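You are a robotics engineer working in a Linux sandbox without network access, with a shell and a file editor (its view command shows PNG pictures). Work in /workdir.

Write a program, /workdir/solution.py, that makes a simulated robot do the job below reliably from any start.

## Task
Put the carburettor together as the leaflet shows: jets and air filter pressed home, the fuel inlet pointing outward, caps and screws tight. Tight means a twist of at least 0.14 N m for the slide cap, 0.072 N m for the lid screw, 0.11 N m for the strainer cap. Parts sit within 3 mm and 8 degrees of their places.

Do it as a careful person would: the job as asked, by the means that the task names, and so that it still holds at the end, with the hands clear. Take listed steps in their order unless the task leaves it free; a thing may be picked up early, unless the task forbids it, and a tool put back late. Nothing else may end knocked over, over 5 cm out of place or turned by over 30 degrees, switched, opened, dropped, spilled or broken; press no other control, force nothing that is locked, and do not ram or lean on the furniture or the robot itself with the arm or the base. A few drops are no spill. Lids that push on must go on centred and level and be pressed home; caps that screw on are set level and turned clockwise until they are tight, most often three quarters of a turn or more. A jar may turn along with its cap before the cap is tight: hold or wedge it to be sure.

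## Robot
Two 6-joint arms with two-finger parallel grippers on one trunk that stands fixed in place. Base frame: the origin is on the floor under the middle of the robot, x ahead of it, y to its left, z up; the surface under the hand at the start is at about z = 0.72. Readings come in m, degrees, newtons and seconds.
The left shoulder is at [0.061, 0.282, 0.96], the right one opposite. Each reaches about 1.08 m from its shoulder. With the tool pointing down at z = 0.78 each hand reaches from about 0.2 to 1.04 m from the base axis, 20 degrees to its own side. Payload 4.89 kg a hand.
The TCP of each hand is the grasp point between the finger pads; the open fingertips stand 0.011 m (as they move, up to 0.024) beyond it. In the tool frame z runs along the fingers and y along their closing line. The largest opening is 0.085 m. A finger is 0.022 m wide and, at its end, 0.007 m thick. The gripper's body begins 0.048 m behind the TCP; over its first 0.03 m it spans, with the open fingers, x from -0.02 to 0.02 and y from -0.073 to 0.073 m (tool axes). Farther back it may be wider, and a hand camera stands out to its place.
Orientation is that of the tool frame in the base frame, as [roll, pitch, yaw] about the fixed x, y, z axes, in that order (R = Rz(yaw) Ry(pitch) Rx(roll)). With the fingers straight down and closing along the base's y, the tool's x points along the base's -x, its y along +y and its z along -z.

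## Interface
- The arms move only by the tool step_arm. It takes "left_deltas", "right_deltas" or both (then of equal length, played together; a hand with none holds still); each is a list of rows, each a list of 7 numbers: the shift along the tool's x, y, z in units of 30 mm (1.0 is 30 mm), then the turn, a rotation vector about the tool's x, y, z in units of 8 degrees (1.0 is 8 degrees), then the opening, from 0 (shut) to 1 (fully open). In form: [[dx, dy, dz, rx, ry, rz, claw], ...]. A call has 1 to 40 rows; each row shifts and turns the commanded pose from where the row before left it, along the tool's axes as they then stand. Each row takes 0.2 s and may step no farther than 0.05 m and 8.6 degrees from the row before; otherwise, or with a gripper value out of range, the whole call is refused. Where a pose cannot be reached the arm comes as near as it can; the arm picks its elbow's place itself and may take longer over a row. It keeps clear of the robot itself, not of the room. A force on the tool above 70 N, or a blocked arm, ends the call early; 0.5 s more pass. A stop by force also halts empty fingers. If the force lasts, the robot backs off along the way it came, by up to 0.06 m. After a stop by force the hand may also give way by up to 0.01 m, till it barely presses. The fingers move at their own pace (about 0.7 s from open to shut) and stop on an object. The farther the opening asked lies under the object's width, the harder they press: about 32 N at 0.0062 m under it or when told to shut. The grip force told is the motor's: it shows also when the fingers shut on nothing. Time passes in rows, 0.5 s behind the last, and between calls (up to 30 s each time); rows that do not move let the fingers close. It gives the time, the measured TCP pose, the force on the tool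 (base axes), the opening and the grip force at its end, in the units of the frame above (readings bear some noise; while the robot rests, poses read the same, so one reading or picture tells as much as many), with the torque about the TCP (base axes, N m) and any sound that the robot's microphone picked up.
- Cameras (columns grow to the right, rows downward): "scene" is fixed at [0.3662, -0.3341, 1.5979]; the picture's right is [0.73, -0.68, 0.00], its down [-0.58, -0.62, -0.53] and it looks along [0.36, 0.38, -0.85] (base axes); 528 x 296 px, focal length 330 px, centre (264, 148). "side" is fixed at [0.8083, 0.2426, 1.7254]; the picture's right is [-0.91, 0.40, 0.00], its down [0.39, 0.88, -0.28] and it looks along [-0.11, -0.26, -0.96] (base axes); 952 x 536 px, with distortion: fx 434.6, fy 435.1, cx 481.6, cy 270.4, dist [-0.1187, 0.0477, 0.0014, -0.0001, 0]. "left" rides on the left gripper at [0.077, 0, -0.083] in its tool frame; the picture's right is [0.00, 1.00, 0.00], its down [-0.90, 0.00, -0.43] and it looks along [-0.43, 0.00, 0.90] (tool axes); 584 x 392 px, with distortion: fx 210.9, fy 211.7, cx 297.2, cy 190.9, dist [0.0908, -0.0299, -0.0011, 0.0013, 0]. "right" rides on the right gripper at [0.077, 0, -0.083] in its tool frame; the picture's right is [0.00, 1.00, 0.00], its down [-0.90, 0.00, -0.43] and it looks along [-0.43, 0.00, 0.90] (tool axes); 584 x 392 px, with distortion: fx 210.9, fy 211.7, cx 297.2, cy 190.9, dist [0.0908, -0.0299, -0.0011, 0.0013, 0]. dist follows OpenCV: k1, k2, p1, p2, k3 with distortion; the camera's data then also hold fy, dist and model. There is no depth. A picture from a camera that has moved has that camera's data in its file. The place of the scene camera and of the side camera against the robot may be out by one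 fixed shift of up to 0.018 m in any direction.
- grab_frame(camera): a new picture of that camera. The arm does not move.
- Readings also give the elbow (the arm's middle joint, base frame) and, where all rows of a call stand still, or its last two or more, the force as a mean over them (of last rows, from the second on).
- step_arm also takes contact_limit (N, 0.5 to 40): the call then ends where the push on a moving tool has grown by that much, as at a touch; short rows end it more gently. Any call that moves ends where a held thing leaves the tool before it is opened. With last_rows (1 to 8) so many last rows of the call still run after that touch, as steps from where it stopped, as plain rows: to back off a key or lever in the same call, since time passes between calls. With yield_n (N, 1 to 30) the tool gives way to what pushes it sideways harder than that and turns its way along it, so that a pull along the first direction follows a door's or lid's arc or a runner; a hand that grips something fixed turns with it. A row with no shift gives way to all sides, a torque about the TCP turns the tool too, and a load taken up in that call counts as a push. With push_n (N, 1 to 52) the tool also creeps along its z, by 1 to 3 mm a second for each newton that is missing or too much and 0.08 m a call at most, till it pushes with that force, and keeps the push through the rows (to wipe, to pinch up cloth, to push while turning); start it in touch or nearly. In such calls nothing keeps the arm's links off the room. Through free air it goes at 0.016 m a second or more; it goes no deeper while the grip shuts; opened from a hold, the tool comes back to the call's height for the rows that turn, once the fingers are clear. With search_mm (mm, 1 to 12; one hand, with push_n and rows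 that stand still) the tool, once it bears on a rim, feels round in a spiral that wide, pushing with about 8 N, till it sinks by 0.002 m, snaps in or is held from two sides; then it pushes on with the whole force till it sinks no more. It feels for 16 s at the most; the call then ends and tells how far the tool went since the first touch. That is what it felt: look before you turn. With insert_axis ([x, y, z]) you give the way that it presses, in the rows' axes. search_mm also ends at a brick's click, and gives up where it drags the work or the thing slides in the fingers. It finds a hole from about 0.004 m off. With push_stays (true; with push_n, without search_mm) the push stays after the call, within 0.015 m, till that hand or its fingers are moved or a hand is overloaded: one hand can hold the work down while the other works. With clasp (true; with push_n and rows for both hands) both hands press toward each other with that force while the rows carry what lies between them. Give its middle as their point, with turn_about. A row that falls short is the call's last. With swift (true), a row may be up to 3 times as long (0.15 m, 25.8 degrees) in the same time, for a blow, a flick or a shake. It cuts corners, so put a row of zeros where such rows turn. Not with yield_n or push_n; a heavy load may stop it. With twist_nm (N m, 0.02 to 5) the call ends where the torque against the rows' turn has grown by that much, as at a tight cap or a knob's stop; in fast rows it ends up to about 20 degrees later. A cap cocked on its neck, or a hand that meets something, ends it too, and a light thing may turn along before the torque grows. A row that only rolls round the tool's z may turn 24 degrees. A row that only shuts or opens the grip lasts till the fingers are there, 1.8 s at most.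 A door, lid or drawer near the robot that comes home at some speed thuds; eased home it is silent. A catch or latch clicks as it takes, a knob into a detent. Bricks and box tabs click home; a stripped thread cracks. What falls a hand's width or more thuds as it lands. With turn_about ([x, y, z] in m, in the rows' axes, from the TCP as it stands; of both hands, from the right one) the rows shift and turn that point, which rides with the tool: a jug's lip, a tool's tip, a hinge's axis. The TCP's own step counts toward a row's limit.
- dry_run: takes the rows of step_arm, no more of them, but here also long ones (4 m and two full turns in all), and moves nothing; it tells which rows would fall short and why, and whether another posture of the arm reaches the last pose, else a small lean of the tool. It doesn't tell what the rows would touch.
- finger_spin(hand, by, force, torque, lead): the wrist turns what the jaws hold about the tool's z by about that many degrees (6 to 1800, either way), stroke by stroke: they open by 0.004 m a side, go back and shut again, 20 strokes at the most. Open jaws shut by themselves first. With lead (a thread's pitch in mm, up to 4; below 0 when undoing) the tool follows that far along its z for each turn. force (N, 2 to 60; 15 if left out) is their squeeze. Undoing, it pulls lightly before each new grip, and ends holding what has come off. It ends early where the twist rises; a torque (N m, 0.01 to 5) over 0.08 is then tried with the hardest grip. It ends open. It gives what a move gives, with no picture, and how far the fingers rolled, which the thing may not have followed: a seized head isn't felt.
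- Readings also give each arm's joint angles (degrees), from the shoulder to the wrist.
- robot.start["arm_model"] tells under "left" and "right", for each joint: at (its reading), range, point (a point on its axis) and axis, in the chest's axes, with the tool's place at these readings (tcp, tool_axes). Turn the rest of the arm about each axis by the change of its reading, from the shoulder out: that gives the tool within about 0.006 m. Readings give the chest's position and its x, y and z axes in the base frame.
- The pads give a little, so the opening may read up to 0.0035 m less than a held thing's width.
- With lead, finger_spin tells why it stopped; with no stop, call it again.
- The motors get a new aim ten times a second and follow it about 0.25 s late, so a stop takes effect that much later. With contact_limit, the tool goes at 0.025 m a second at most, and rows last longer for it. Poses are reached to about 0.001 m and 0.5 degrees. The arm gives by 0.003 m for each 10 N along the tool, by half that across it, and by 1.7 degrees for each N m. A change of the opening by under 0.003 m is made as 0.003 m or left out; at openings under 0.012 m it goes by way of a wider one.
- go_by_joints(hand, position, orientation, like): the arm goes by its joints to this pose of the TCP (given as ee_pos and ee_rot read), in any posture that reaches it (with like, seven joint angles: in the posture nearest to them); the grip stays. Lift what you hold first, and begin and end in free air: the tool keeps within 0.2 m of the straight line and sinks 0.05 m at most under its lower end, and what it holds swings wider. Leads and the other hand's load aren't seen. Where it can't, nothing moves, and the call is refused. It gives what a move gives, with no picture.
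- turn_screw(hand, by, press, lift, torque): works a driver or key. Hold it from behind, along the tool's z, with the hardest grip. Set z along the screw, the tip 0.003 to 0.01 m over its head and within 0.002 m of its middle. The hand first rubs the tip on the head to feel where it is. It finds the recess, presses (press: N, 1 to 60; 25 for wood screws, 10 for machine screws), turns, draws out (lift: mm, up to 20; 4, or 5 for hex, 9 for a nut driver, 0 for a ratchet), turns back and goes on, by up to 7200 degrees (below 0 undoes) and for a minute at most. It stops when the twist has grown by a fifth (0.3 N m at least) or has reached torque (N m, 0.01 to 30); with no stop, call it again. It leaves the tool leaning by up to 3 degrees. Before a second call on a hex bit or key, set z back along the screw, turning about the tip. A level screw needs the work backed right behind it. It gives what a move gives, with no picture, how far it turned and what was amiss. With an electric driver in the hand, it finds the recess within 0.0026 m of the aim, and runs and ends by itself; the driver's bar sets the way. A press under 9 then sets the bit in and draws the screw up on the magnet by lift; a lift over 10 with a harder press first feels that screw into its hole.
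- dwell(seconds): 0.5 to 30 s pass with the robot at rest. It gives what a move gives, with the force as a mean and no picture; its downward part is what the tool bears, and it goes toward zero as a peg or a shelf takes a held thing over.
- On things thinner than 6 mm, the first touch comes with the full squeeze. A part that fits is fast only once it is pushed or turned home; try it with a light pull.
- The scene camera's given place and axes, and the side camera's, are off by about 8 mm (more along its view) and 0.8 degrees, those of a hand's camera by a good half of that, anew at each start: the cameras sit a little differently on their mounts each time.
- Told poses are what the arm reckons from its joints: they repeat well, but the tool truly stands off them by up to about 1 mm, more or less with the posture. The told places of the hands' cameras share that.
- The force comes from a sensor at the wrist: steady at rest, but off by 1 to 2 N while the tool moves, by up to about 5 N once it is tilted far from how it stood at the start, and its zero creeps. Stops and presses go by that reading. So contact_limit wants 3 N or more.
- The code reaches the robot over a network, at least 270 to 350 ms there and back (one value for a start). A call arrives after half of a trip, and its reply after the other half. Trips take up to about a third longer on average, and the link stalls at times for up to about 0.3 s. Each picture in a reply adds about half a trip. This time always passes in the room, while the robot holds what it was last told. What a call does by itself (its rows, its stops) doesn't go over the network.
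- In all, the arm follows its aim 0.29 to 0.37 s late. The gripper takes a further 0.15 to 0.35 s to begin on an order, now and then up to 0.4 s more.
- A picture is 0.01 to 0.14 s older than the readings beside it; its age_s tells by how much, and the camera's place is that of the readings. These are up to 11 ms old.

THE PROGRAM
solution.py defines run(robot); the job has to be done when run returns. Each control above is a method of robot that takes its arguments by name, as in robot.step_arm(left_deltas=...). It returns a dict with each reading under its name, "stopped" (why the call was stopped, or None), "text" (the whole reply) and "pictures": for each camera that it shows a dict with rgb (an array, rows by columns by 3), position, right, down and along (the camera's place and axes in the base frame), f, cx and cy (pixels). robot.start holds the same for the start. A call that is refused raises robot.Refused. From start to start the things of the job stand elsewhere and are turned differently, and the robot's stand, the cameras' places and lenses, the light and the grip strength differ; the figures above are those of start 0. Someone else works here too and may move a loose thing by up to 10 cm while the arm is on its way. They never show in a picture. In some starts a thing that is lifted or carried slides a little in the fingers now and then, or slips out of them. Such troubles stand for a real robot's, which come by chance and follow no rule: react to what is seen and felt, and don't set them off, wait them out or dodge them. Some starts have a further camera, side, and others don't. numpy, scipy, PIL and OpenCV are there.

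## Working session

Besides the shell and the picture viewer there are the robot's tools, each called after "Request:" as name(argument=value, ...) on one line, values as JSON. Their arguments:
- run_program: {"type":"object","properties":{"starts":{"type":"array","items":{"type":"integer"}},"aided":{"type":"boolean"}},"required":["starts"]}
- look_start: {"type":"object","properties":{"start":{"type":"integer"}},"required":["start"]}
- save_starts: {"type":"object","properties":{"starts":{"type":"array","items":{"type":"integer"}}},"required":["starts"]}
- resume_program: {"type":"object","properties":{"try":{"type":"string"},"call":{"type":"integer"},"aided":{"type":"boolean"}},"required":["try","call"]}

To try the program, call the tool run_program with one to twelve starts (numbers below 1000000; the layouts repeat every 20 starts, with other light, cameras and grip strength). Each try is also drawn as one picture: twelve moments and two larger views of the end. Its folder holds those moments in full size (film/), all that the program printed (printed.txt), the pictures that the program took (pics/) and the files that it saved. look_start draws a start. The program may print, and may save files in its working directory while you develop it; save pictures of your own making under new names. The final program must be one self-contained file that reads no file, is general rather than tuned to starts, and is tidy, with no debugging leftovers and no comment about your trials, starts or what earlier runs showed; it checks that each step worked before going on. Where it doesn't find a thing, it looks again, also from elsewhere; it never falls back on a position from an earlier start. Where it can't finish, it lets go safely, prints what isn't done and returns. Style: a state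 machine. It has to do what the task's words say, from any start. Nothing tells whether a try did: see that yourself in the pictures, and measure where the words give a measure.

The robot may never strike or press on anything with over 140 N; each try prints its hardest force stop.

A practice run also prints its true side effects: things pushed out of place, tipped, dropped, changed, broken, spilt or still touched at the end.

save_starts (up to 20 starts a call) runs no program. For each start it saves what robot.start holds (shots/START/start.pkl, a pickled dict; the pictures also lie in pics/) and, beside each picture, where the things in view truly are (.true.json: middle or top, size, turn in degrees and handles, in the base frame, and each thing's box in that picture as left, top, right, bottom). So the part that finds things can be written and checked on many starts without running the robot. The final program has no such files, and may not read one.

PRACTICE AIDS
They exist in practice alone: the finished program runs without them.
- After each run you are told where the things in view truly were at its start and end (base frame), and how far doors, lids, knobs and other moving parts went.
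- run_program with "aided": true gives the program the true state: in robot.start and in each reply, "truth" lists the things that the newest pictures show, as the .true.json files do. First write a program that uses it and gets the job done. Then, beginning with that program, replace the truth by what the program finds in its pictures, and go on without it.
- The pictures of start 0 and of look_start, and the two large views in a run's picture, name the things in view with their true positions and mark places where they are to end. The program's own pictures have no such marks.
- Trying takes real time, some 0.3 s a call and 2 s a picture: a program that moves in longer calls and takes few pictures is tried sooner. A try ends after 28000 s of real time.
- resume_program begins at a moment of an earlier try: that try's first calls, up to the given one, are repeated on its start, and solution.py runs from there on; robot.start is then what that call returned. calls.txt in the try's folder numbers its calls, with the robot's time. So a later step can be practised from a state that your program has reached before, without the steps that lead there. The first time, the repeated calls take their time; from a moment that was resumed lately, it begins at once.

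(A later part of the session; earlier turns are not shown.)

```bash
cd /workdir; cat src/f_parts.py dev/common.py dev/full.py dev/mk.sh dev/brief.sh
```

```text
# -------------------------------------------------------------------------------- parts and grips

SCREW_TRAVEL = 4 * MM
STROKE = 145
FLANK_ANGLE = 34.5
DROP, PRESS, CAP, FLANGE, TOOL = "drop", "press", "cap", "flange", "tool"
READY, PASSING, ROUGH = "ready", "passing", "rough"
PAD = 11 * MM


@dataclass(eq=False)
class Part:
    """A loose thing: how it looks, how it is gripped and where it belongs. Heights count from its foot."""
    name: str
    shape: Shape
    colour: int             # the colour that first gives it away
    spot_height: float      # how high that colour stands over the ground
    tilts: tuple            # how it may rest on flat ground, in degrees from upright
    top: tuple              # for the grip from above: where the fingertips end, and its width there
    stem: tuple             # for the grip that passes it on: where the fingers end, and its width there
    belly: float            # where it is easiest to take
    fit: str                # how it is secured
    seat: tuple             # where its foot belongs, in the body's frame
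    entry: float            # how high its foot is as it first meets the carburettor
    release: float          # how high its foot is as the fingers let go
    crown: float            # how high a fingertip is that touches it once it is home
    torque: float = 0.0     # the twist that it is tightened to
    two_ended: bool = False
    solid: Solid = None     # where it was last seen
    holder: "Hand" = None
    placed: bool = False    # let go of on its seat, but not yet checked
    done: bool = False
    tight: bool = False
    setbacks: int = 0
    false_leads: list = field(default_factory=list)     # places where it was sought in vain

    def __post_init__(self):
        for name in ("spot_height", "top", "stem", "belly", "seat", "entry", "release", "crown"):
            setattr(self, name, np.multiply(getattr(self, name), MM))

    def doubts(self, point):
        """How often it was sought in vain at this point."""
        return sum(length(point - lead) < 0.012 for lead in self.false_leads)


def make_parts():
    """The parts in the leaflet's order."""
    screws = [Part(f"{side} lid screw", SCREW, GREY, 4, (0, 80, 180), (13.8, 8.7), (10.5, 4), 16,
                   DROP, (x, 54, 71), 80, 70.5, 89, 0.18) for side, x in (("near", -30), ("far", 30))]
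    return [
        Part("throttle slide", SLIDE, BRASS, 16, (0, 90, 180), (26, 19), (23, 19), 18,
             DROP, (0, 0, 42), 85.5, 61, 85.5),
        Part("spring", SPRING, GREY, 12, (0, 90), (22, 11), (20, 11), 16,
             DROP, (0, 0, 56), 85.5, 65, 88, two_ended=True),
        Part("slide cap", SLIDE_CAP, GREY, 12, (0, 146), (4, 34), (6, 34), 7,
             CAP, (0, 0, 78), 88, 81, 100, 0.2),
        Part("main jet", MAIN_JET, BRASS, 5, (0, 84, 180), (26, 11), (20.5, 5.3), 30,
             PRESS, (14, -34, 41.5), 64.5, 48, 78.4),
        Part("idle jet", IDLE_JET, BRASS, 4, (0, 90, 180), (18.5, 8), (13.5, 4), 22.5,
             PRESS, (-14, -34, 49.5), 64.5, 55, 78.4),
        Part("float", FLOAT, CREAM, 20, (0, 90), (16, 30), (13, 30), 12,
             DROP, (0, 54, 40), 76.8, 62.5, 74),
        Part("gasket", GASKET, RED, 8, (0,), (-5, 48), (0, 48), 2,
             FLANGE, (0, 54, 73.3), 78.5, 78.8, 76.8, two_ended=True),
        Part("lid", LID, GREY, 8, (0,), (23.5, 18), (0, 48), 28,
             FLANGE, (0, 54, 74.8), 76.8, 74.8, 106.8),
        *screws,
        Part("screwdriver", SCREWDRIVER, GREEN, 22, (86.5,), (170, 32), (162, 32), 155,
             TOOL, (0, 0, 0), 89, 89, 0),
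        Part("strainer", STRAINER, CREAM, 12, (0, 90), (13, 12), (10, 12), 10,
             DROP, (0, 54, 94), 106.8, 96, 114, two_ended=True),
        Part("strainer cap", STRAINER_CAP, BRASS, 12, (0, 90, 180), (8, 26), (6, 26), 9.5,
             CAP, (0, 54, 99.4), 106.8, 102.4, 118.4, 0.16),
        Part("air filter", FILTER, GREY, 40, (0, 90), (30, 56), (26, 56), 28,
             PRESS, (-52, 0, 61.5), 72.3, 65, 104.5)]


@dataclass
class Grip:
    """A way to take a part: what it serves, the tool's pose and the widths shut and open."""
    purpose: str
    pose: Pose
    width: float
    cost: float = 0.0
    opening: float = 0.0
    grounded: bool = False


def tips_at(point, axes, width):
    """The tool pose that puts the middle between the fingertips at a point."""
    return Pose(point - finger_reach(width) * axes[:, 2], axes)


def ready_grips(part, solid):
    """Grips along the part's axis, with which it can be fitted; the deeper, the better."""
    height, width = part.top
    if part.shape is GASKET:
        ways = itertools.product((-20, 20, 160, 200), (-5 * MM, 5 * MM), [0])
    else:
        ways = itertools.product(range(0, 360, 90 if part.fit == TOOL else 15), [0], (0, 0.15, 0.3))
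    for spin, shift, shallower in ways:
        along = solid.pose.R @ heading(spin)
        point = solid.pose((height + shallower * (part.shape.skin[:, 2].max() - height)) * Z) + shift * along
        yield Grip(READY, tips_at(point, frame(-solid.pose.axis, along), width), width, 7 * shallower)


def foot_grips(part, solid):
    """Grips on the foot of a part that stands on its head."""
    height, width = part.stem
    for spin in range(0, 360, 15):
        axes = frame(solid.pose.axis, solid.pose.R @ heading(spin))
        yield Grip(PASSING, tips_at(solid.pose(min(height, 12 * MM) * Z), axes, width), width)


def return_grips(part, solid):
    """Grips across the screwdriver's handle, from the side that lay upward."""
    height, width = part.stem
    for forward, flip in itertools.product((0, 5, 10, 15), (1, -1)):
        axes = frame(-solid.pose.R[:, 0], flip * solid.pose.axis)
        point = solid.pose((height - PAD - forward * MM) * Z) + axes[:, 2] * width / 3
        yield Grip(PASSING, tips_at(point, axes, width), width, forward / 10)


def crosswise(axis, leans, pitches):
    """Tool axes, near to straight down, whose fingers close across an axis; each with its lean and pitch."""
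    level = unit(np.cross(Z, axis + 1e-6 * X))
    for lean, pitch, flip in itertools.product(leans, pitches, (1, -1)):
        closing = flip * turn(axis, lean) @ level
        pointing = turn(closing, pitch) @ unit(dot(Z, closing) * closing - Z)
        yield frame(pointing, np.cross(closing, pointing)), lean, pitch


def sunk(grip, room, deepest):
    """Pushes a grip along the fingers as far as the ground allows, and tells how far that is."""
    fingers = np.vstack([gripper(width).skin for width in (grip.width, grip.width + 10 * MM)])
    fingers = fingers[fingers[:, 2] > 0]
    depth = min(deepest, (room.headroom(grip.pose(fingers)) - 0.3 * MM) / -grip.pose.axis[2])
    grip.pose, grip.grounded = grip.pose.shifted(depth * grip.pose.axis), depth < deepest
    return depth


def stem_grips(part, solid, room):
    """Grips across a lying part that leave its head free for the other hand."""
    height, width = part.stem
    axis = solid.pose.axis
    for axes, lean, pitch in crosswise(axis, (0, 8, -8, 16, -16, 26, -26), (0, 8, -8, 16, -16, 26, -26, 38, -38)):
        rise = -dot(axis, axes[:, 2])
        if abs(rise) < 0.3:
            edge = solid.pose((height - 12 * MM * max(rise, 0) - 3 * MM * abs(rise)) * Z)
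            grip = Grip(PASSING, tips_at(edge - PAD * np.sign(dot(axis, axes[:, 0])) * axes[:, 0], axes, width), width)
            depth = sunk(grip, room, width / 3 + 3 * MM)
            depth = min(depth, depth - 6 * MM * rise)
            grip.cost = (abs(lean) + abs(pitch)) / 16 + 3 * abs(rise) + 2 * max(2 - depth / MM, 0)
            if depth > 0.9 * MM:
                yield grip


def rough_grips(part, solid, room):
    """Any grips that will do to lift a part out of an awkward place: roughly across it, or from end to end."""
    axis, skin = solid.pose.axis, solid.skin
    for yaw, lean, pitch in itertools.product(range(0, 360, 12), (0, 12, -12, 24, -24), (0, 15, -15, 30, -30)):
        axes = down(bearing_of(axis) + yaw) @ turn(X, lean) @ turn(Y, pitch)
        skew = np.degrees(np.arcsin(min(abs(dot(axes[:, 1], axis)), 1)))
        if skew > 28 and (skew < 64 or part.shape.reach > 0.03):
            continue
        point = solid.pose(part.belly * Z) if skew < 45 else solid.middle
        x, y, z = ((skin - point) @ axes).T
        for shift in np.array([0, 4, -4, 7.5, -7.5]) * MM:
            span = y[(np.abs(x - shift) < PAD) & (z < 5 * MM)]
            if len(span) and np.ptp(span) < 0.07:
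                grip = Grip(ROUGH, tips_at(point + axes @ (shift, (span.min() + span.max()) / 2, 0), axes, np.ptp(span)),
                            np.ptp(span), (abs(lean) + abs(pitch)) / 16 + min(skew, 102 - skew) / 10 + abs(shift) / (5 * MM))
                if sunk(grip, room, 5 * MM) > 1.5 * MM:
                    yield grip


def lies_between(grip, solid):
    """Whether the pads would close on the part at the expected width and on nothing wider."""
    x, y, z = grip.pose.local(solid.skin).T
    between = (np.abs(x) < PAD) & (z < finger_reach(grip.width))
    return between.any() and np.abs(y[between]).max() < grip.width / 2 + 2.2 * MM


def best_grip(hand, part, grips):
    """The grip with the most room around it, and how wide to open for it; None if there is no room.

    After setbacks the choice is left more and more to chance, so that a grip that failed is not repeated.
    """
    @functools.cache
    def checker(width, grounded):
        return hand.checker([part], width, floor=not grounded)

    best, best_merit = None, -np.inf
    for cost, grip in sorted(((grip.cost + RANDOM.uniform(0, 0.7 * part.setbacks), grip) for grip in grips),
                             key=lambda option: option[0]):
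        if best_merit >= 8 - cost:
            break
        if not lies_between(grip, part.solid):
            continue
        crowding = 3 * max(0.5 - checker(grip.width, grip.grounded)(grip.pose) / MM, 0)
        for slack in (12 * MM, 8 * MM, 5 * MM):
            opening = min(grip.width + slack, FULL_OPENING)
            spare = min(checker(opening, grip.grounded)(grip.pose.shifted(-back * grip.pose.axis)) for back in (0, 0.015, 0.04))
            merit = min(spare / MM, 5) + slack / (4 * MM) - cost - crowding
            if spare > 0.6 * MM and merit > best_merit:
                best, best_merit, grip.opening = grip, merit, opening
            if spare > 5 * MM or spare < -5 * MM:
                break
    return best


import pickle,os,time,builtins,glob
def print(*a):
    with open("log.txt","a") as f: builtins.print(*a,file=f)
cv2.setNumThreads(1)
np.set_printoptions(precision=4,suppress=True,linewidth=190)
class Spy:
    """Counts calls and keeps the newest truth."""
    def __init__(s,robot,n=0): s.r=robot; s.n=n; s.start=robot.start; s.Refused=robot.Refused; s.truth={}; s.alltruth={}; s.t0=time.time(); s.clock=0
    def __getattr__(s,name):
        f=getattr(s.r,name)
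        def g(**k):
            s.n+=1; o=f(**k); s.last=o; s.clock=o.get('clock',s.clock)
            if name=='grab_frame' and 'truth' in o:
                T={}
                for t in o['truth']: T.setdefault(t['name'],[]).append(t)
                s.truth=T
                for k,v in T.items():
                    old=[t for t in s.alltruth.get(k,[]) if k=='lid screw' and len(v)==1 and length(np.subtract(t['centre'],v[0]['centre']))>0.003][-1:]
                    s.alltruth[k]=old+v
            ex=[l for l in extra(o) if l.strip() and 'changed by as much as was asked' not in l]
            if ex and name!='grab_frame': print(f'      [{s.n} {name}]',' | '.join(l[:400] for l in ex))
            return o
        return g
SPY=None
def extra(o):
    return [l for l in o['text'].split('\n') if not l.startswith(('left_','right_','chest','clock','left joints','right joints'))]
TRUE_NAMES={'spring':'slide spring','gasket':'lid gasket','lid':'chamber lid','near lid screw':'lid screw','far lid screw':'lid screw','screwdriver':'cross screwdriver','strainer':'fuel strainer'}
SHAPE_NAMES={SLIDE:'throttle slide',SPRING:'slide spring',SLIDE_CAP:'slide cap',MAIN_JET:'main jet',IDLE_JET:'idle jet',FLOAT:'float',GASKET:'lid gasket',LID:'chamber lid',SCREW:'lid screw',SCREWDRIVER:'cross screwdriver',STRAINER:'fuel strainer',STRAINER_CAP:'strainer cap',FILTER:'air filter'}
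def crop(v,mid,half=0.025,size=200,solid=None,gamma=0.8):
    mid=np.array(mid); d=unit(mid-v.pose.p); ex=unit(np.cross(v.pose.R[:,1],d)); ey=np.cross(d,ex); res=2*half/size
    t=(np.arange(size)-size/2)*res; px=v.project(mid+t[None,:,None]*ex+t[:,None,None]*ey).astype(np.float32)
    im=cv2.remap(v.rgb,px,None,cv2.INTER_CUBIC)[:,:,::-1]; im=(255*(im/255.)**gamma).astype(np.uint8).copy()
    if solid is not None:
        o=visible_outline(v,solid); r=solid.pose(o.points)-v.pose.p; Q=v.pose.p+r*(dot(mid-v.pose.p,d)/dot(r,d))[:,None]-mid
        for x,y,k in zip(Q@ex/res+size/2,Q@ey/res+size/2,o.outer): cv2.circle(im,(int(round(x)),int(round(y))),0,(255,0,255) if k==0 else (0,255,0),-1)
    return im
def fmt(x):
    if isinstance(x,np.ndarray) and x.shape==(6,): return f'{(x[:3]*1e3).round(1)}mm {np.degrees(x[3:]).round(1)}deg'
    if isinstance(x,np.ndarray): return str(x.round(2))
    if isinstance(x,(float,np.floating)): return f'{x:.2f}'
    return str(x)
def note(*a,views=None,solid=None):
    tail=''
    if solid is not None and SPY.truth.get(SHAPE_NAMES.get(solid.shape)):
        t=min(SPY.truth[SHAPE_NAMES[solid.shape]],key=lambda t:length(t['centre']-solid.middle))
        tail=f" | err {((solid.middle-t['centre'])*1e3).round(1)} tilt {angle(solid.pose.axis,Z):.0f}/{t['tilt']}"
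    print(f'   {SPY.n}:',*map(fmt,a),tail)
    if views and solid is not None:
        name=f'n{SPY.n:04d}_{a[0]}'
        cv2.imwrite(name+'.png',np.hstack([crop(v,solid.middle,max(solid.shape.reach*1.4,0.018),220,solid) for v in views]))
        pickle.dump(dict(views=[pack(v) for v in views],shape=SHAPE_NAMES.get(solid.shape),pose=(solid.pose.p,solid.pose.R),job=freeze(JOB),truth=SPY.alltruth),open(name+'.pkl','wb'))
def dump(tag,views):
    pickle.dump(dict(views=[pack(v) for v in views],job=freeze(JOB),truth=SPY.alltruth),open(f'n{SPY.n:04d}_{tag}.pkl','wb'))
def pack(view):
    return dict(png=cv2.imencode('.png',view.rgb)[1],told=(view.told.p,view.told.R),pose=(view.pose.p,view.pose.R),focal=view.focal,centre=view.centre,lens=view.lens,wood=view.wood,
        tool=(view.fingers.pose.p,view.fingers.pose.R),width=view.width)
def pp(p): return None if p is None else (p.p,p.R)
def up(p): return None if p is None else Pose(*p)
def freeze(job):
    simple={k:v for k,v in job.__dict__.items() if isinstance(v,(int,float,str,bool,np.floating)) or v is None}
    return dict(n=SPY.n,model=SPY.start['arm_model'],body=pp(job.room.body),leaflet=pp(job.room.leaflet),simple=simple,part=job.part and job.part.name,rest=pp(job.resting_place),hand=job.hand and job.hand.side,
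        hands={h.side:dict(mount=pp(h.mount),wood=h.wood,offset=h.offset,aim=pp(h.aim),pose=pp(h.pose),width=h.width,opening=h.opening,load=h.load and pp(h.load.pose),grip=h.grip and (h.grip.purpose,pp(h.grip.pose),h.grip.width,h.grip.cost,h.grip.opening,h.grip.grounded)) for h in job.hands},
        parts={p.name:dict(pose=p.solid and pp(p.solid.pose),holder=p.holder and p.holder.side,done=p.done,tight=p.tight,placed=p.placed,leads=p.false_leads,setbacks=p.setbacks,seat=p.seat,entry=p.entry,release=p.release) for p in job.room.parts})
def thaw(job,d):
    job.room.body,job.room.leaflet=up(d['body']),up(d['leaflet']); job.calibrated=True; job.__dict__.update(d['simple']); job.resting_place=up(d.get('rest'))
    H={h.side:h for h in job.hands}; job.hand=H.get(d.get('hand'))
    for p in job.room.parts:
        e=d['parts'][p.name]; p.solid=e['pose'] and Solid(p.shape,up(e['pose'])); p.holder=e['holder'] and H[e['holder']]; p.done=e['done']; p.tight=e.get('tight',False); p.placed=e.get('placed',False); p.false_leads=e.get('leads',[]); p.setbacks=e.get('setbacks',0)
        if p.fit==TOOL: p.seat=e['seat']
        if p.name==d['part']: job.part=p
    for h in job.hands:
        e=d['hands'][h.side]; h.mount,h.wood,h.offset,h.opening=up(e['mount']),e['wood'],e['offset'],e['opening']
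        h.read(SPY.start); h.aim=up(e['aim'])
        h.load=e['load'] and Solid(job.part.shape,up(e['load']))
        if e['grip']: g=e['grip']; h.grip=Grip(g[0],up(g[1]),*g[2:])
JOB=None
def begin(robot,resume=None,state=None):
    """resume: path of a checkpoint."""
    global SPY,JOB
    d=resume and pickle.load(open(resume,'rb'))
    if d: robot.start['arm_model']=d['model']
    if state: d['state']=state
    SPY=Spy(robot,d['n'] if d else 0); JOB=Assembly(SPY)
    if d: thaw(JOB,d)
    return JOB,(getattr(JOB,d['state']) if d and 'state' in d else JOB.calibrate)
def play(job,state,until=None):
    step=job.step
    while state:
        name=state.__name__
        if until and until(job,name): break
        d=freeze(job); d['state']=name
        if not os.path.exists(f'c{SPY.n:04d}.pkl'): pickle.dump(d,open(f'c{SPY.n:04d}.pkl','wb'))
        print(f'{SPY.n} {name} {job.part.name if job.part else ""}  t={SPY.clock:.0f} real={time.time()-SPY.t0:.0f}')
        state=step(state)
    d=freeze(job); d['state']=state.__name__ if state else None; os.path.exists(f'c{SPY.n:04d}.pkl') or pickle.dump(d,open(f'c{SPY.n:04d}.pkl','wb')); print('END',SPY.n,d['state'],f'real={time.time()-SPY.t0:.0f}')
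def tr(*names,cam='side'):
    SPY.grab_frame(camera=cam)
    for n in names:
        for t in SPY.truth.get(n,[]): print('   TRUE',n,((np.array(t['centre'])-JOB.room.body.p)*1e3).round(1),t['yaw'],t['tilt'],(np.array(t['foot_top_z'])*1e3-732).round())
def rep(h,tag=''):
    print('   ',tag,'tips',np.round(h.room.body.local(h.tips)*1e3,1),'roll',round(h.roll(h.pose)),'F',h.force,'M',h.moment,'w',h.width,h.reply[h.side+'_grasp_force'])
def run(robot):
    play(*begin(robot))
#!/bin/bash
cd /workdir; cat src/[a-y]_*.py dev/common.py "$@" > solution.py; python3 -m py_compile solution.py && rm -rf __pycache__
#!/bin/bash
# troubles and ends of the runs
for d in "$@"; do echo "== $d"; grep -nE "^[a-z_]+: |^the |^END|^Not done|^The carb|locate failed|heard: [^s]" $d/log.txt | cut -c1-170; done
```

```bash
cd /workdir; cat src/e_arm.py
```

```text
# ------------------------------------------------------------------------------------ arms and room

UPPER_ARM, FOREARM, WRIST_OFFSET, WRIST_LINK, HAND_LENGTH = 0.425, 0.392, 0.134, 0.0998, 0.2422
CAMERA = np.array([0.077, 0.0, -0.083])
FULL_OPENING = 0.085
STIFFNESS = 2500.0
DETOURS = 300


def down(yaw):
    """Tool axes with the fingers straight down; at yaw 0 the camera is on the robot's side."""
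    return frame(-Z, -heading(yaw))


class Room:
    """All that the arms must keep clear of, placed from the carburettor body."""

    def __init__(self, parts):
        self.body = self.leaflet = None
        self.parts = parts

    def solids(self, skip=()):
        fixed = [Solid(shape, self.body) for shape in [BODY] + FITTINGS]
        return fixed + [part.solid for part in self.parts if part.solid and not part.holder and part not in skip]

    def cloud(self, skip=()):
        return np.vstack([solid.skin for solid in self.solids(skip)])

    def floor_gap(self, points):
        local = self.body.local(points)
        return np.min([piece.distance(local) for piece in (BOARD, BENCH, BODY.pieces[0])], 0)

    def furniture_gap(self, points):
        local = self.body.local(points)
        return np.minimum(np.min([piece.distance(local) for piece in (WALL, *CLUTTER)], 0),
                          LEAFLET.distance(self.leaflet.local(points)))

    def height(self, point):
        """How high a point is over the board."""
        return self.body.local(point)[..., 2]

    def headroom(self, points):
        """How far the points may sink before one of them meets the ground."""
        local = self.body.local(points)
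        return min(np.min(local[:, 2] - GROUND.under(local + 1.5 * MM * side)) for side in (X, -X, Y, -Y))


class Hand:
    """One arm: its readings, its kinematics, collision-free travel and its camera."""

    def __init__(self, robot, side, room):
        self.robot, self.side, self.room = robot, side, room
        self.sign = 1 if side == "left" else -1
        self.shoulder = np.add(robot.start["chest position"], robot.start["arm_model"][side]["point"][0])
        self.other = None
        self.mount, self.wood, self.offset = Pose(), np.array([150.0, 115.0, 75.0]), np.zeros(3)
        self.load, self.grip, self.lost, self.snapped = None, None, False, False
        self.read(robot.start)
        self.aim, self.opening = self.pose, FULL_OPENING

    def read(self, reply):
        """Takes over a reply's readings; offset makes both arms agree on where the body is."""
        side = self.side
        axes = Rotation.from_euler("xyz", reply[side + "_ee_rot"], degrees=True).as_matrix()
        self.pose = Pose(reply[side + "_ee_pos"] + self.offset, axes)
        self.force, self.moment = np.array(reply[side + "_wrist_force"]), np.array(reply[side + "_moment"])
        self.width, self.reply = reply[side + "_gripper_width"], reply
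        return reply

    def shift_frame(self, by):
        self.offset, self.aim, self.pose = self.offset + by, self.aim.shifted(by), self.pose.shifted(by)

    @property
    def fingers(self):
        return Solid(gripper(self.width), self.pose)

    @property
    def tips(self):
        return self.pose(finger_reach(self.width) * Z)

    @property
    def held(self):
        return Solid(self.load.shape, self.pose * self.load.pose)

    @property
    def is_empty(self):
        return self.lost or self.width < self.opening + 0.8 * MM

    def hold(self, solid):
        self.load = Solid(solid.shape, self.pose.inverse() * solid.pose)

    # Kinematics

    def wrist_axes(self, p, pointing):
        """The arm's heading, its sideways axis and the middle wrist axis for a tool place and direction."""
        x, y, _ = p - HAND_LENGTH * pointing - self.shoulder
        ahead = heading(np.degrees(np.arctan2(y, x) + self.sign * np.arcsin(WRIST_OFFSET / max(np.hypot(x, y), 0.14))))
        sideways = np.cross(Z, ahead)
        return ahead, sideways, unit(np.cross(pointing, sideways))

    def roll(self, pose):
        """The last joint's angle, counted anticlockwise as seen from the wrist."""
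        zero = -self.wrist_axes(pose.p, pose.axis)[2]
        return np.degrees(np.arctan2(dot(np.cross(zero, pose.R[:, 0]), -pose.axis), dot(zero, pose.R[:, 0])))

    def rolled(self, p, pointing, roll):
        return Pose(p, turn(-pointing, roll) @ frame(pointing, -self.wrist_axes(p, pointing)[2]))

    def links(self, pose):
        """Balls (x, y, z, radius) that fill the arm at this tool pose; None where it cannot be reached."""
        ahead, sideways, middle = self.wrist_axes(pose.p, pose.axis)
        wrist = pose.p - HAND_LENGTH * pose.axis
        bend = wrist - WRIST_LINK * middle
        out, up = dot(bend - self.shoulder, ahead), bend[2] - self.shoulder[2]
        cosine = (out ** 2 + up ** 2 - UPPER_ARM ** 2 - FOREARM ** 2) / (2 * UPPER_ARM * FOREARM)
        if not -0.85 < cosine < 0.97 or abs(self.roll(pose)) > 168 or abs(dot(sideways, pose.axis)) > 0.93:
            return None
        elbow_angle = np.arccos(cosine)
        lean = np.arctan2(out, up) - np.arctan2(FOREARM * np.sin(elbow_angle), UPPER_ARM + FOREARM * cosine)
        pitch = np.degrees(lean + elbow_angle - np.arctan2(dot(middle, ahead), middle[2])) + 90
        if not 10 < pitch < 230:
            return None
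        outward = self.sign * sideways
        elbow = self.shoulder + UPPER_ARM * (np.sin(lean) * ahead + np.cos(lean) * Z)
        knuckle = bend + WRIST_OFFSET * outward
        bones = [(self.shoulder - 0.138 * outward, elbow - 0.138 * outward, 0.065, 6), (elbow, knuckle, 0.05, 8),
                 (knuckle + 0.008 * outward, bend, 0.052, 4), (bend - 0.015 * middle, wrist, 0.052, 3),
                 (wrist - 0.015 * pose.axis, wrist + 0.09 * pose.axis, 0.05, 4)]
        return np.vstack([np.c_[np.linspace(a, b, n), np.full(n, radius)] for a, b, radius, n in bones])

    def checker(self, skip=(), width=None, floor=True, carrying=True, rival_pose=None, meeting=False):
        """A function that tells how much room a tool pose has to spare, up to 2 cm; below zero is none."""
        room, other, shape = self.room, self.other, gripper(self.width if width is None else width)
        cloud, rival_pose = room.cloud(skip), rival_pose or other.pose
        rival_arm, rival_hand = other.links(rival_pose), rival_pose(gripper(other.width).skin)
        if other.load and not meeting:
            rival_hand = np.vstack([rival_hand, rival_pose(other.load.skin)])

        def spare(pose):
            balls = self.links(pose)
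            if balls is None:
                return -1.0
            centres, radii, skin = balls[:, :3], balls[:, 3], pose(shape.skin)
            gaps = [0.02, np.min(np.minimum(room.furniture_gap(centres), room.floor_gap(centres)) - radii) - 8 * MM,
                    room.furniture_gap(skin).min() - 2 * MM,
                    room.floor_gap(skin if floor else skin[shape.skin[:, 2] < -0.01]).min(),
                    np.min(length(skin[::4, None] - centres[6:14]) - radii[6:14]) - 0.02,
                    np.min(length(rival_hand[::9, None] - centres) - radii) - 0.02,
                    shape.gap_to(pose.local(rival_hand)) - (0 if meeting else 8 * MM)]
            if rival_arm is not None:
                gaps += [np.min(length(centres[:, None] - rival_arm[:, :3]) - radii[:, None] - rival_arm[:, 3]) - 0.025,
                         np.min(shape.distance(pose.local(rival_arm[:, :3])) - rival_arm[:, 3]) - 0.02]
            if min(gaps) < -0.02:
                return min(gaps)
            gaps.append(shape.gap_to(pose.local(cloud)))
            low = balls[room.height(centres) - radii < 0.15]
            if len(low):
                gaps.append(np.min(length(cloud[::15, None] - low[:, :3]) - low[:, 3]) - 8 * MM)
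            if self.load and carrying:
                carried = Solid(self.load.shape, pose * self.load.pose)
                gaps += [room.floor_gap(carried.skin[::3]).min(), room.furniture_gap(carried.skin[::3]).min(),
                         carried.shape.gap_to(carried.pose.local(cloud)),
                         carried.shape.gap_to(carried.pose.local(rival_hand))]
            return min(gaps)

        return spare

    # Motion

    def leg(self, start, goal, step=0.035, degrees=7.0):
        """Poses along a straight line on which the wrist rolls the way that its joint allows."""
        rolls, tip = (self.roll(start), self.roll(goal)), angle(start.axis, goal.axis)
        count = int(max(1, length(goal.p - start.p) / step + 1, (tip + abs(rolls[1] - rolls[0])) / degrees + 1))
        while True:
            poses = [start] + [self.rolled(start.p + t * (goal.p - start.p),
                                           turn(np.cross(start.axis, goal.axis), t * tip) @ start.axis,
                                           rolls[0] + t * (rolls[1] - rolls[0]))
                                for t in np.arange(1, count + 1) / count]
            if max(length(a.step_to(b)[3:]) for a, b in zip(poses, poses[1:])) < np.radians(degrees + 1):
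                return poses[1:]
            count += 1 + count // 4

    def routes(self, start, goal):
        """Ways from one pose to another as lists of corners: the short ones first, then random detours."""
        def over_the_top(ends, height, back):
            over = [pose.shifted(max(height - self.room.height(pose.p), 0) * (Z - back / height * X)) for pose in ends]
            middle = self.rolled((over[0].p + over[1].p) / 2 - back * X, -Z, (self.roll(start) + self.roll(goal)) / 2)
            return ([ends[0], over[0], *between, over[1], ends[1], goal] for between in ([], [middle]))

        def beside(pose):
            pointing = unit(pose.axis - RANDOM.uniform(0, 1.5) * Z)
            shift = RANDOM.uniform(0, 1) * (RANDOM.normal(size=3) * 0.06 - 0.06 * pose.axis)
            return self.rolled(pose.p + shift, pointing, self.roll(pose))

        yield [goal]
        for height, drawn, back in itertools.product((0.15, 0.19, 0.25, 0.33, 0.4), (0.0, 0.08), (0.0, 0.06, 0.15)):
            yield from over_the_top([pose.shifted(-drawn * pose.axis) for pose in (start, goal)], height, back)
        for _ in range(DETOURS):
            yield from over_the_top([beside(start), goal.shifted(-RANDOM.choice((0, 0.08)) * goal.axis)],
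                                    RANDOM.uniform(0.12, 0.4), RANDOM.uniform(-0.03, 0.15))

    def plan(self, goal, persist=False):
        """The corners of a clear way to the goal, or None; the room to spare has to grow away from both ends."""
        spare = self.checker()
        at_start, at_goal = spare(self.aim), spare(goal)
        if at_goal < 0:
            return None
        for margin, growth, tries in ((0.012, 0.15, 61), (4 * MM, 0.03, None))[:1 + persist]:
            def is_clear(pose):
                return spare(pose) >= min(margin, at_start + growth * length(pose.p - self.aim.p) - 1.5 * MM,
                                          at_goal + growth * length(pose.p - goal.p) - 1.5 * MM)

            for corners in itertools.islice(self.routes(self.aim, goal), tries):
                if all(map(is_clear, corners)) and all(
                        is_clear(pose) for a, b in zip([self.aim] + corners, corners) for pose in self.leg(a, b, 0.015, 8)):
                    return corners
        return None

    def send(self, poses, rest=2, **options):
        """Plays the poses as rows, then rests; returns why the robot stopped short, if it did."""
        rows = []
        for pose in poses:
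            step = self.aim.inverse() * pose
            rows.append([*(step.p / 0.03), *(Rotation.from_matrix(step.R).as_rotvec(degrees=True) / 8)])
            self.aim = pose
        rows = [[float(v) for v in (*row, self.opening / FULL_OPENING)] for row in rows + [[0] * 6] * rest]
        for first in range(0, len(rows), 40):
            reply = self.read(self.robot.step_arm(**{self.side + "_deltas": rows[first:first + 40]}, **options))
            self.snapped = self.snapped or "heard: snap" in reply["text"]
            if reply["stopped"]:
                self.aim = self.pose
                for hand in (self, self.other):
                    hand.lost |= "left the tool" in reply["stopped"] and f"{hand.side} hand" in reply["stopped"]
                return reply["stopped"]
        return None

    def follow(self, corners, tolerance=0.7 * MM):
        """Moves through free air and makes up for what the arm is off at the end."""
        poses, start = [], self.aim
        for corner in corners:
            if length(start.step_to(corner)) > 1e-4:
                leg = self.leg(start, corner)
                poses += leg[:-1] + self.leg(([start] + leg)[-2], corner, 0.012) + [corner]
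            start = corner
        stopped = self.send(poses)
        for attempt in range(4):
            error = self.pose.step_to(corners[-1])
            if stopped or length(error[:3]) > 0.03:
                self.aim = self.pose
                raise Trouble(f"the {self.side} arm did not get through: {stopped or 'it fell short'}")
            if attempt == 3 or length(error[:3]) < tolerance and length(error[3:]) < np.radians(0.4):
                break
            self.aim = self.pose
            stopped = self.send(self.leg(self.aim, corners[-1]))

    def travel(self, goal, tolerance=0.7 * MM, approach=0.0):
        """Goes to the goal by a clear way; if it can, the last stretch runs along the fingers."""
        corners = self.plan(goal.shifted(-approach * goal.axis)) or self.plan(goal, persist=True)
        if corners is None:
            raise Trouble(f"no clear way for the {self.side} arm")
        self.follow(corners + [goal], tolerance)

    def slide(self, by, step=0.01, **options):
        """A straight move without planning, for use close to the work."""
        count = int(length(by) / step) + 1
        return self.send([self.aim.shifted(np.multiply(by, (k + 1) / count)) for k in range(count)], **options)

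    def feel(self, by, force=4.0, step=0.004):
        """A slow straight move that ends at a touch; tells whether there was one."""
        return self.slide(by, step, contact_limit=force) is not None

    def search(self, force, radius=3):
        """Feels round for the hole that the held part bears beside, and pushes it in."""
        self.send([], 6, push_n=force, search_mm=radius, insert_axis=[float(v) for v in -self.aim.R[2]])
        self.aim = self.pose

    def twist(self, degrees, step=20, **options):
        """Rolls the tool clockwise as seen from the wrist."""
        count = int(abs(degrees) / step) + 1
        return self.send([self.aim * Pose(R=turn(Z, degrees * (k + 1) / count)) for k in range(count)], **options)

    def set_opening(self, width):
        width = float(np.clip(width, 0, FULL_OPENING))
        if width != self.opening:
            self.opening = width
            self.send([], 3)

    def park(self):
        place = Pose((0.38, 0.32 * self.sign, 1.04), down(0))
        if length(self.pose.step_to(place)) > 0.03:
            self.travel(place, 0.02)

    # Looking

    def view(self, picture):
        return View(dict(picture, position=picture["position"] + self.offset), self.mount, self.wood, self.pose, self.width)

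    def snap(self):
        return self.view(self.robot.grab_frame(camera=self.side)["pictures"][self.side])

    def look(self, poses, margin=0.01):
        """Takes a picture from the first of the poses that can be reached safely."""
        spare = self.checker()
        poses = list(itertools.islice((pose for pose in poses if spare(pose) >= margin), 12))
        for pose, persist in [(pose, False) for pose in poses] + [(pose, True) for pose in poses[:2]]:
            corners = self.plan(pose, persist)
            if corners:
                self.follow(corners, 0.01)
                return self.snap()
        return None

    def look_at(self, points, directions, skip=()):
        """Takes a close picture of the points, from an early one of the directions if the view is open."""
        target, options = points.mean(0), []
        farther = max(length(points - target).max() - 0.05, 0)
        screens = self.room.solids(skip) + [self.other.fingers, Solid(LEAFLET_SHAPE, self.room.leaflet)]
        for rank, toward in enumerate(directions):
            hidden = np.any([screen.hides(target + 0.15 * toward, points) for screen in screens], 0).mean()
            for distance, bearing, off_axis in itertools.product((0.13, 0.15, 0.18, 0.22), range(1, 360, 30), (0, 12, 24)):
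                axes = frame(-toward, heading(bearing)) @ turn(Y, off_axis)
                pose = Pose(target + (distance + farther) * toward - axes @ CAMERA, axes)
                cost = (distance / 0.02 + max(angle(pose.axis, -Z) - 20, 0) / 15 + abs(off_axis - 12) / 24
                        + abs(self.roll(pose) - self.roll(self.aim)) / 120 + rank / 3 + 6 * hidden)
                options.append((cost, pose))
        return self.look(pose for _, pose in sorted(options, key=lambda option: option[0]))
```

```bash
cd /workdir; cat src/g_skills.py
```

```text
# ----------------------------------------------------------------------------------------- skills

def look_around(hand, solid, skip):
    """Close pictures of a spot from three sides."""
    hand.set_opening(FULL_OPENING)
    points = solid.pose(solid.shape.feelers[:16])
    first = -1 if hand.roll(hand.aim) < 0 else 1
    views = [hand.look_at(points, [slant(180 + first * (roll + off), elevation)
                                   for off, elevation in ((0, 56), (25, 56), (-25, 56), (0, 70), (50, 66), (-50, 66))], skip)
             for roll in (105, 0, -105)]
    return [view for view in views if view]


def shut(hand, part, grip, solid):
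    """Closes the fingers on the part and makes sure that they have it."""
    hand.set_opening(grip.width - 2.5 * MM if part.shape is GASKET else 0.0)
    hand.send([], 2)
    hand.lost, too_wide = False, hand.width - grip.width
    if hand.is_empty or not (too_wide < 5 * MM if grip.purpose == ROUGH else -3.5 * MM < too_wide < 2.5 * MM):
        found = hand.width
        hand.set_opening(grip.opening)
        hand.slide(-0.03 * hand.pose.axis)
        raise Trouble(f"the fingers shut to {found / MM:.1f} mm, not on the {part.name}")
    hand.load, hand.grip, part.holder = Solid(part.shape, grip.pose.inverse() * solid.pose), grip, hand


def let_go(hand, part, slack):
    """Opens the fingers by the slack and draws them well off the part."""
    if part.holder is hand:
        part.solid, part.holder = hand.held, None
    depth, hand.load = finger_reach(0) - hand.load.skin[:, 2].min(), None
    hand.set_opening(max(hand.grip.width, hand.width - MM) + slack)
    hand.slide(-(depth + 0.02) * hand.pose.axis)


def fallen(solid, room):
    """The solid on the ground straight under where it is."""
    return Solid(solid.shape, solid.pose.shifted(-room.headroom(solid.skin) * Z))


def stand_off(grip, solid, gap):
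    """The grip's pose, drawn back until the fingertips are so far from the part."""
    depth = finger_reach(grip.width) - grip.pose.local(solid.skin)[:, 2].min()
    return grip.pose.shifted(-(depth + gap) * grip.pose.axis)


def pick_up(hand, part, grip):
    room, solid = hand.room, part.solid
    hand.set_opening(grip.opening)
    hand.travel(stand_off(grip, solid, 0.012), 0.5 * MM, 0.04)
    view = hand.snap()
    seen, share = refine(solid, [view], spread(1, 1), room.solids([part]))
    note("pre-grasp", share, length(seen.middle - solid.middle) / MM, views=[view], solid=seen)
    if (share < 0.4 or length(seen.middle - solid.middle) > 3 * MM) and not part.doubts(solid.middle):
        hand.slide(-0.04 * hand.pose.axis)
        raise Trouble(f"the {part.name} is no longer where it was")
    way = grip.pose.p - hand.pose.p
    overshoot = 2.5 * MM if grip.grounded else 0.0
    touched = hand.feel(grip.pose.axis * (dot(way, grip.pose.axis) + overshoot))
    short = dot(grip.pose.p - hand.pose.p, grip.pose.axis)
    note("approach", touched, short / MM)
    if touched and short > 2 * MM:
        hand.slide(-0.03 * hand.pose.axis)
        raise Trouble(f"the fingers met something over the {part.name}")
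    if touched:
        hand.slide(-grip.pose.axis * (0.3 * MM + finger_reach(grip.width) - finger_reach(grip.opening)))
    shut(hand, part, grip, solid)
    if hand.slide(0.03 * Z):
        raise Trouble(f"the {part.name} did not come up")


def passing_room(giver, grip):
    """How much room the taker's fingers have beside the giver's."""
    taker = Solid(gripper(grip.opening), grip.pose)
    return min(a.shape.gap_to(a.pose.local(b.skin)) for a, b in ((taker, giver.fingers), (giver.fingers, taker)))


def passing_grips(giver, grips):
    """The grips that keep clear of the giver's fingers; those that close across the giver's cost least."""
    for grip in grips:
        grip.opening = grip.width + 9 * MM
        spare = passing_room(giver, grip)
        grip.cost += 2 * abs(dot(grip.pose.R[:, 1], giver.pose.R[:, 1])) - min(spare / MM, 2)
        if spare > 0 and lies_between(grip, giver.held):
            yield grip


def meeting_pose(giver, grips):
    """A pose for the giver, with both hands near to straight down, at which the taker can come to the part."""
    taker, room, options = giver.other, giver.room, []
    for grip in sorted(grips, key=lambda grip: grip.cost)[:8]:
        relative = giver.pose.inverse() * grip.pose
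        between = frame(Z - relative.axis, (0.6, 0.8, 0.1))
        for bearing, elevation, spin in itertools.product((0, 25, -25, 50, -50), (0, 15, -15, 35, -35), range(0, 360, 15)):
            axes = frame(slant(bearing - 90 * giver.sign, elevation), Z) @ turn(Z, spin) @ between.T
            lean = max(angle(axes[:, 2], -Z), angle(axes @ relative.axis, -Z))
            options.append((lean / 10 + abs(bearing) / 40 + grip.cost, axes, relative, grip))
    giver_spare = giver.checker()
    for _, axes, relative, grip in sorted(options, key=lambda option: option[0])[:1500]:
        for place in itertools.product((-0.14, -0.06), (-0.03,), (0.14, 0.2, 0.28)):
            pose = Pose(room.body(place), axes)
            takes = [pose * relative * Pose(-back * Z) for back in (0, 0.06)]
            if any(hand.links(p) is None or abs(hand.roll(p)) > 150 for hand, p in ((giver, pose), *zip([taker] * 2, takes))):
                continue
            taker_spare = taker.checker(width=grip.opening, rival_pose=pose, meeting=True)
            if giver_spare(pose) > 0.015 and taker_spare(takes[0]) > 0 and taker_spare(takes[1]) > 0.015:
                return pose, pose * relative
    raise Trouble("the hands cannot meet")


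def pass_on(giver, part, make_grips):
    """The other hand takes the part over, with one of the grips that make_grips offers."""
    taker = giver.other
    taker.park()
    pose, planned = meeting_pose(giver, list(passing_grips(giver, make_grips(part, giver.held))))
    giver.travel(pose)
    taker.set_opening(0.05)
    waiting = stand_off(Grip(READY, planned, part.top[1]), giver.held, 0.022)
    across = giver.pose.R[:, 1] * np.sign(dot(giver.pose.R[:, 1], Z - X))
    views = [taker.look_at(planned(finger_reach(0) * Z)[None],
                           [unit(side * across - ahead * planned.axis) for side in (1, -1) for ahead in (0.6, 0.9, 1.3)]),
             taker.look([waiting * Pose(-back * Z, turn(Z, roll)) for back in (0, 0.015, 0.03) for roll in (0, 15, -15)], 0.005)]
    views = [view for view in views if view]
    seen, share = track(giver.held, giver.pose, views, [giver.fingers])
    note("passing", len(views), share, giver.held.pose.step_to(seen.pose), views=views, solid=seen)
    if len(views) < 2 or share < 0.25:
        raise Trouble(f"the {part.name} does not show in the fingers")
    giver.hold(seen)
    grips = [grip for grip in passing_grips(giver, make_grips(part, seen))
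             if taker.checker(width=grip.opening, meeting=True)(grip.pose) > 0]
    if not grips:
        raise Trouble(f"the {part.name} has slid too far into the fingers")
    grip = min(grips, key=lambda grip: grip.cost + length(planned.step_to(grip.pose)[3:]) * 2)
    taker.set_opening(grip.opening)
    taker.follow([stand_off(grip, seen, 0.008)], 0.4 * MM)
    touched = taker.feel(grip.pose.axis * dot(grip.pose.p - taker.pose.p, grip.pose.axis))
    note("taker", touched, taker.pose.local(grip.pose.p) / MM)
    if touched and length(grip.pose.p - taker.pose.p) > 1.5 * MM:
        taker.slide(-0.03 * taker.pose.axis)
        raise Trouble("the hands met too soon")
    shut(taker, part, grip, seen)
    let_go(giver, part, 12 * MM)
    giver.park()


def free_spots(room, part):
    """Places on the board with nothing near them, the handiest first."""
    spots = room.body(np.array(list(itertools.product(range(-100, 71, 10), range(-320, 321, 10), [0]))) * MM)
    cloud = room.cloud([part])[::7]
    spare = np.array([length((cloud - spot)[:, :2]).min() for spot in spots]) - part.shape.reach
    spare[BODY.pieces[0].distance(room.body.local(spots) + 4 * MM * Z) < 0.02] = 0
    return spots[np.argsort(length(spots - part.holder.tips) / 15 - np.minimum(spare, 0.035))]


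def set_down(hand, part, poses):
    """Lowers the part to the ground in the first of the tool poses that has room, and lets go."""
    spare = hand.checker(width=hand.width + 10 * MM, carrying=False)
    for pose in poses:
        lowest = hand.room.headroom(pose(np.vstack([hand.load.skin, gripper(hand.width).skin])))
        pose = pose.shifted((0.012 - lowest) * Z)
        if spare(pose) > 6 * MM and hand.plan(pose):
            hand.travel(pose)
            hand.feel(-0.016 * Z)
            let_go(hand, part, 10 * MM)
            return
    raise Trouble(f"there is no room to put the {part.name} down")


def put_down(part):
    """Sets the part down on a free spot of the board, as it is held."""
    hand = part.holder
    hand.other.park()
    set_down(hand, part, (Pose(spot - axes @ hand.load.middle, axes) for spot in free_spots(hand.room, part)[:12]
                          for axes in (turn(Z, yaw) @ hand.pose.R for yaw in (0, 45, -45, 90, -90, 180))))


def over_seat(room, part, height, spin):
    """The part's pose on its seat's axis, with its foot at this height."""
    return room.body * Pose((*part.seat[:2], height), turn(Z, spin))


def fitting_spin(hand, part, load):
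    """Of the ways round in which the part may go in, the one that suits the hand best, and what it costs."""
    spare = hand.checker([part], hand.grip.width + 5 * MM if hand.load else part.top[1] + 5 * MM, carrying=False)
    options = [(np.inf, 0)]
    for spin in range(0, 360, 15 if part.shape.is_round else 180 if part.two_ended else 360):
        pose = over_seat(hand.room, part, part.release + 4 * MM, spin) * load.inverse()
        room_left = min(spare(pose), spare(pose.shifted(0.03 * Z)))
        if room_left > 0.5 * MM:
            awkward = abs(hand.roll(pose) - STROKE) if part.fit == CAP else angle(pose.R[:, 0], hand.sign * Y - X)
            options.append((max(4 - room_left / MM, 0) + awkward / 60, spin))
    return min(options)[::-1]


def measure_held(hand, part):
    """Finds the held part against the body, with the hand's own camera and from the side with the other."""
    room, other = hand.room, hand.other
    foot = hand.held.skin[np.argsort(hand.held.skin[:, 2])[:150:10]]
    side = bearing_of(hand.pose.R[:, 1] * np.sign(dot(hand.pose.R[:, 1], other.sign * Y - 0.8 * X)))
    other.set_opening(FULL_OPENING)
    views = [hand.snap(), other.look_at(foot, [slant(side + off, elevation) for elevation in (28, 40)
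                                               for off in (30, -30, 15, -15, 45, -45, 0, 150, -150)])]
    screens = [hand.fingers, *(solid for solid in room.solids() if solid.shape not in FITTINGS)]
    views = [register(view, room.body, [hand.held] + [s for s in screens if s.shape is not BODY]) for view in views if view]
    seen, share = track(hand.held, hand.pose, views, screens)
    note("held", len(views), share, hand.held.pose.step_to(seen.pose), views=views, solid=seen)
    if share < 0.25:
        raise Trouble(f"the {part.name} does not show in the fingers")
    hand.hold(seen)


def look_on_body(hand, part):
    """Measures a part that sits on the carburettor; gives its place and the share of its edges that showed."""
    room = hand.room
    screens = room.solids([part])
    views = [register(view, room.body, [part.solid] + [s for s in screens if s.shape is not BODY])
             for view in look_around(hand, part.solid, [part])]
    seen, share = refine(part.solid, views, spread(1, 2), screens, (4, 3, 2, 2, 1.5, 1.2))
    note("seated", len(views), share, views=views, solid=seen)
    return seen, share


def square_up(hand, part):
    """Squeezes the gasket into line with the flange under it, across both pairs of flanks."""
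    seat, width = over_seat(hand.room, part, part.seat[2], 0), part.top[1]
    spare = hand.checker([part], width + 9 * MM)
    for skew in (FLANK_ANGLE, -FLANK_ANGLE):
        pose = max((tips_at(seat(-2.5 * MM * Z), frame(-Z, seat.R @ heading(skew + flip)), width) for flip in (0, 180)),
                   key=lambda pose: min(spare(pose), 2 * MM) - abs(hand.roll(pose)) * 1e-6)
        hand.set_opening(width + 9 * MM)
        hand.travel(pose.shifted(0.015 * Z), approach=0.03)
        if not hand.feel(-0.015 * Z):
            hand.set_opening(width - 3 * MM)
            hand.set_opening(width + 9 * MM)
        hand.slide(0.04 * Z)


def fingers_over(hand, point, width, skip):
    """An upright tool pose with the fingertips at the point, turned to where there is most room."""
    spare = hand.checker(skip, width)
    poses = [tips_at(point, down(yaw), width) for yaw in range(0, 360, 15)]
    return max(poses, key=lambda pose: min(spare(pose.shifted(3 * MM * Z)) / MM, 3)
               - abs(hand.roll(pose) - hand.roll(hand.aim)) / 90)


def touch(hand, point, skip=(), force=0.0, above=0.014):
    """Comes down on a point with the shut fingers, and presses if asked; gives how far over it they stop."""
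    hand.set_opening(0.0)
    hand.travel(fingers_over(hand, point, 0.0, skip).shifted(above * Z), approach=0.02)
    hand.feel(-(above + 7 * MM) * Z)
    first = hand.tips[2] - point[2]
    if force and abs(first) < 6 * MM:
        hand.feel(-(max(first, 0) + force / STIFFNESS + 4 * MM) * Z, force, 0.002)
    excess = hand.tips[2] - point[2]
    note("touch", first / MM, excess / MM, hand.force)
    hand.slide(0.03 * Z)
    return excess


def press_on(hand, part, force=0.0):
    """How much too high the part's top stands after a touch or a press."""
    return touch(hand, hand.room.body((*part.seat[:2], part.crown)), [part], force, max(part.entry - part.seat[2], 0.014))


def tighten(hand, torque, idle, push):
    """Turns clockwise in small steps until the wrist feels the torque; tells whether it did."""
    for _ in range(min(14, int(hand.roll(hand.aim) + 170) // 5)):
        hand.twist(5, push_n=push)
        note("twist", hand.moment[2] - idle, hand.room.height(hand.tips) / MM)
        if hand.moment[2] - idle >= torque:
            return True
    return False
```

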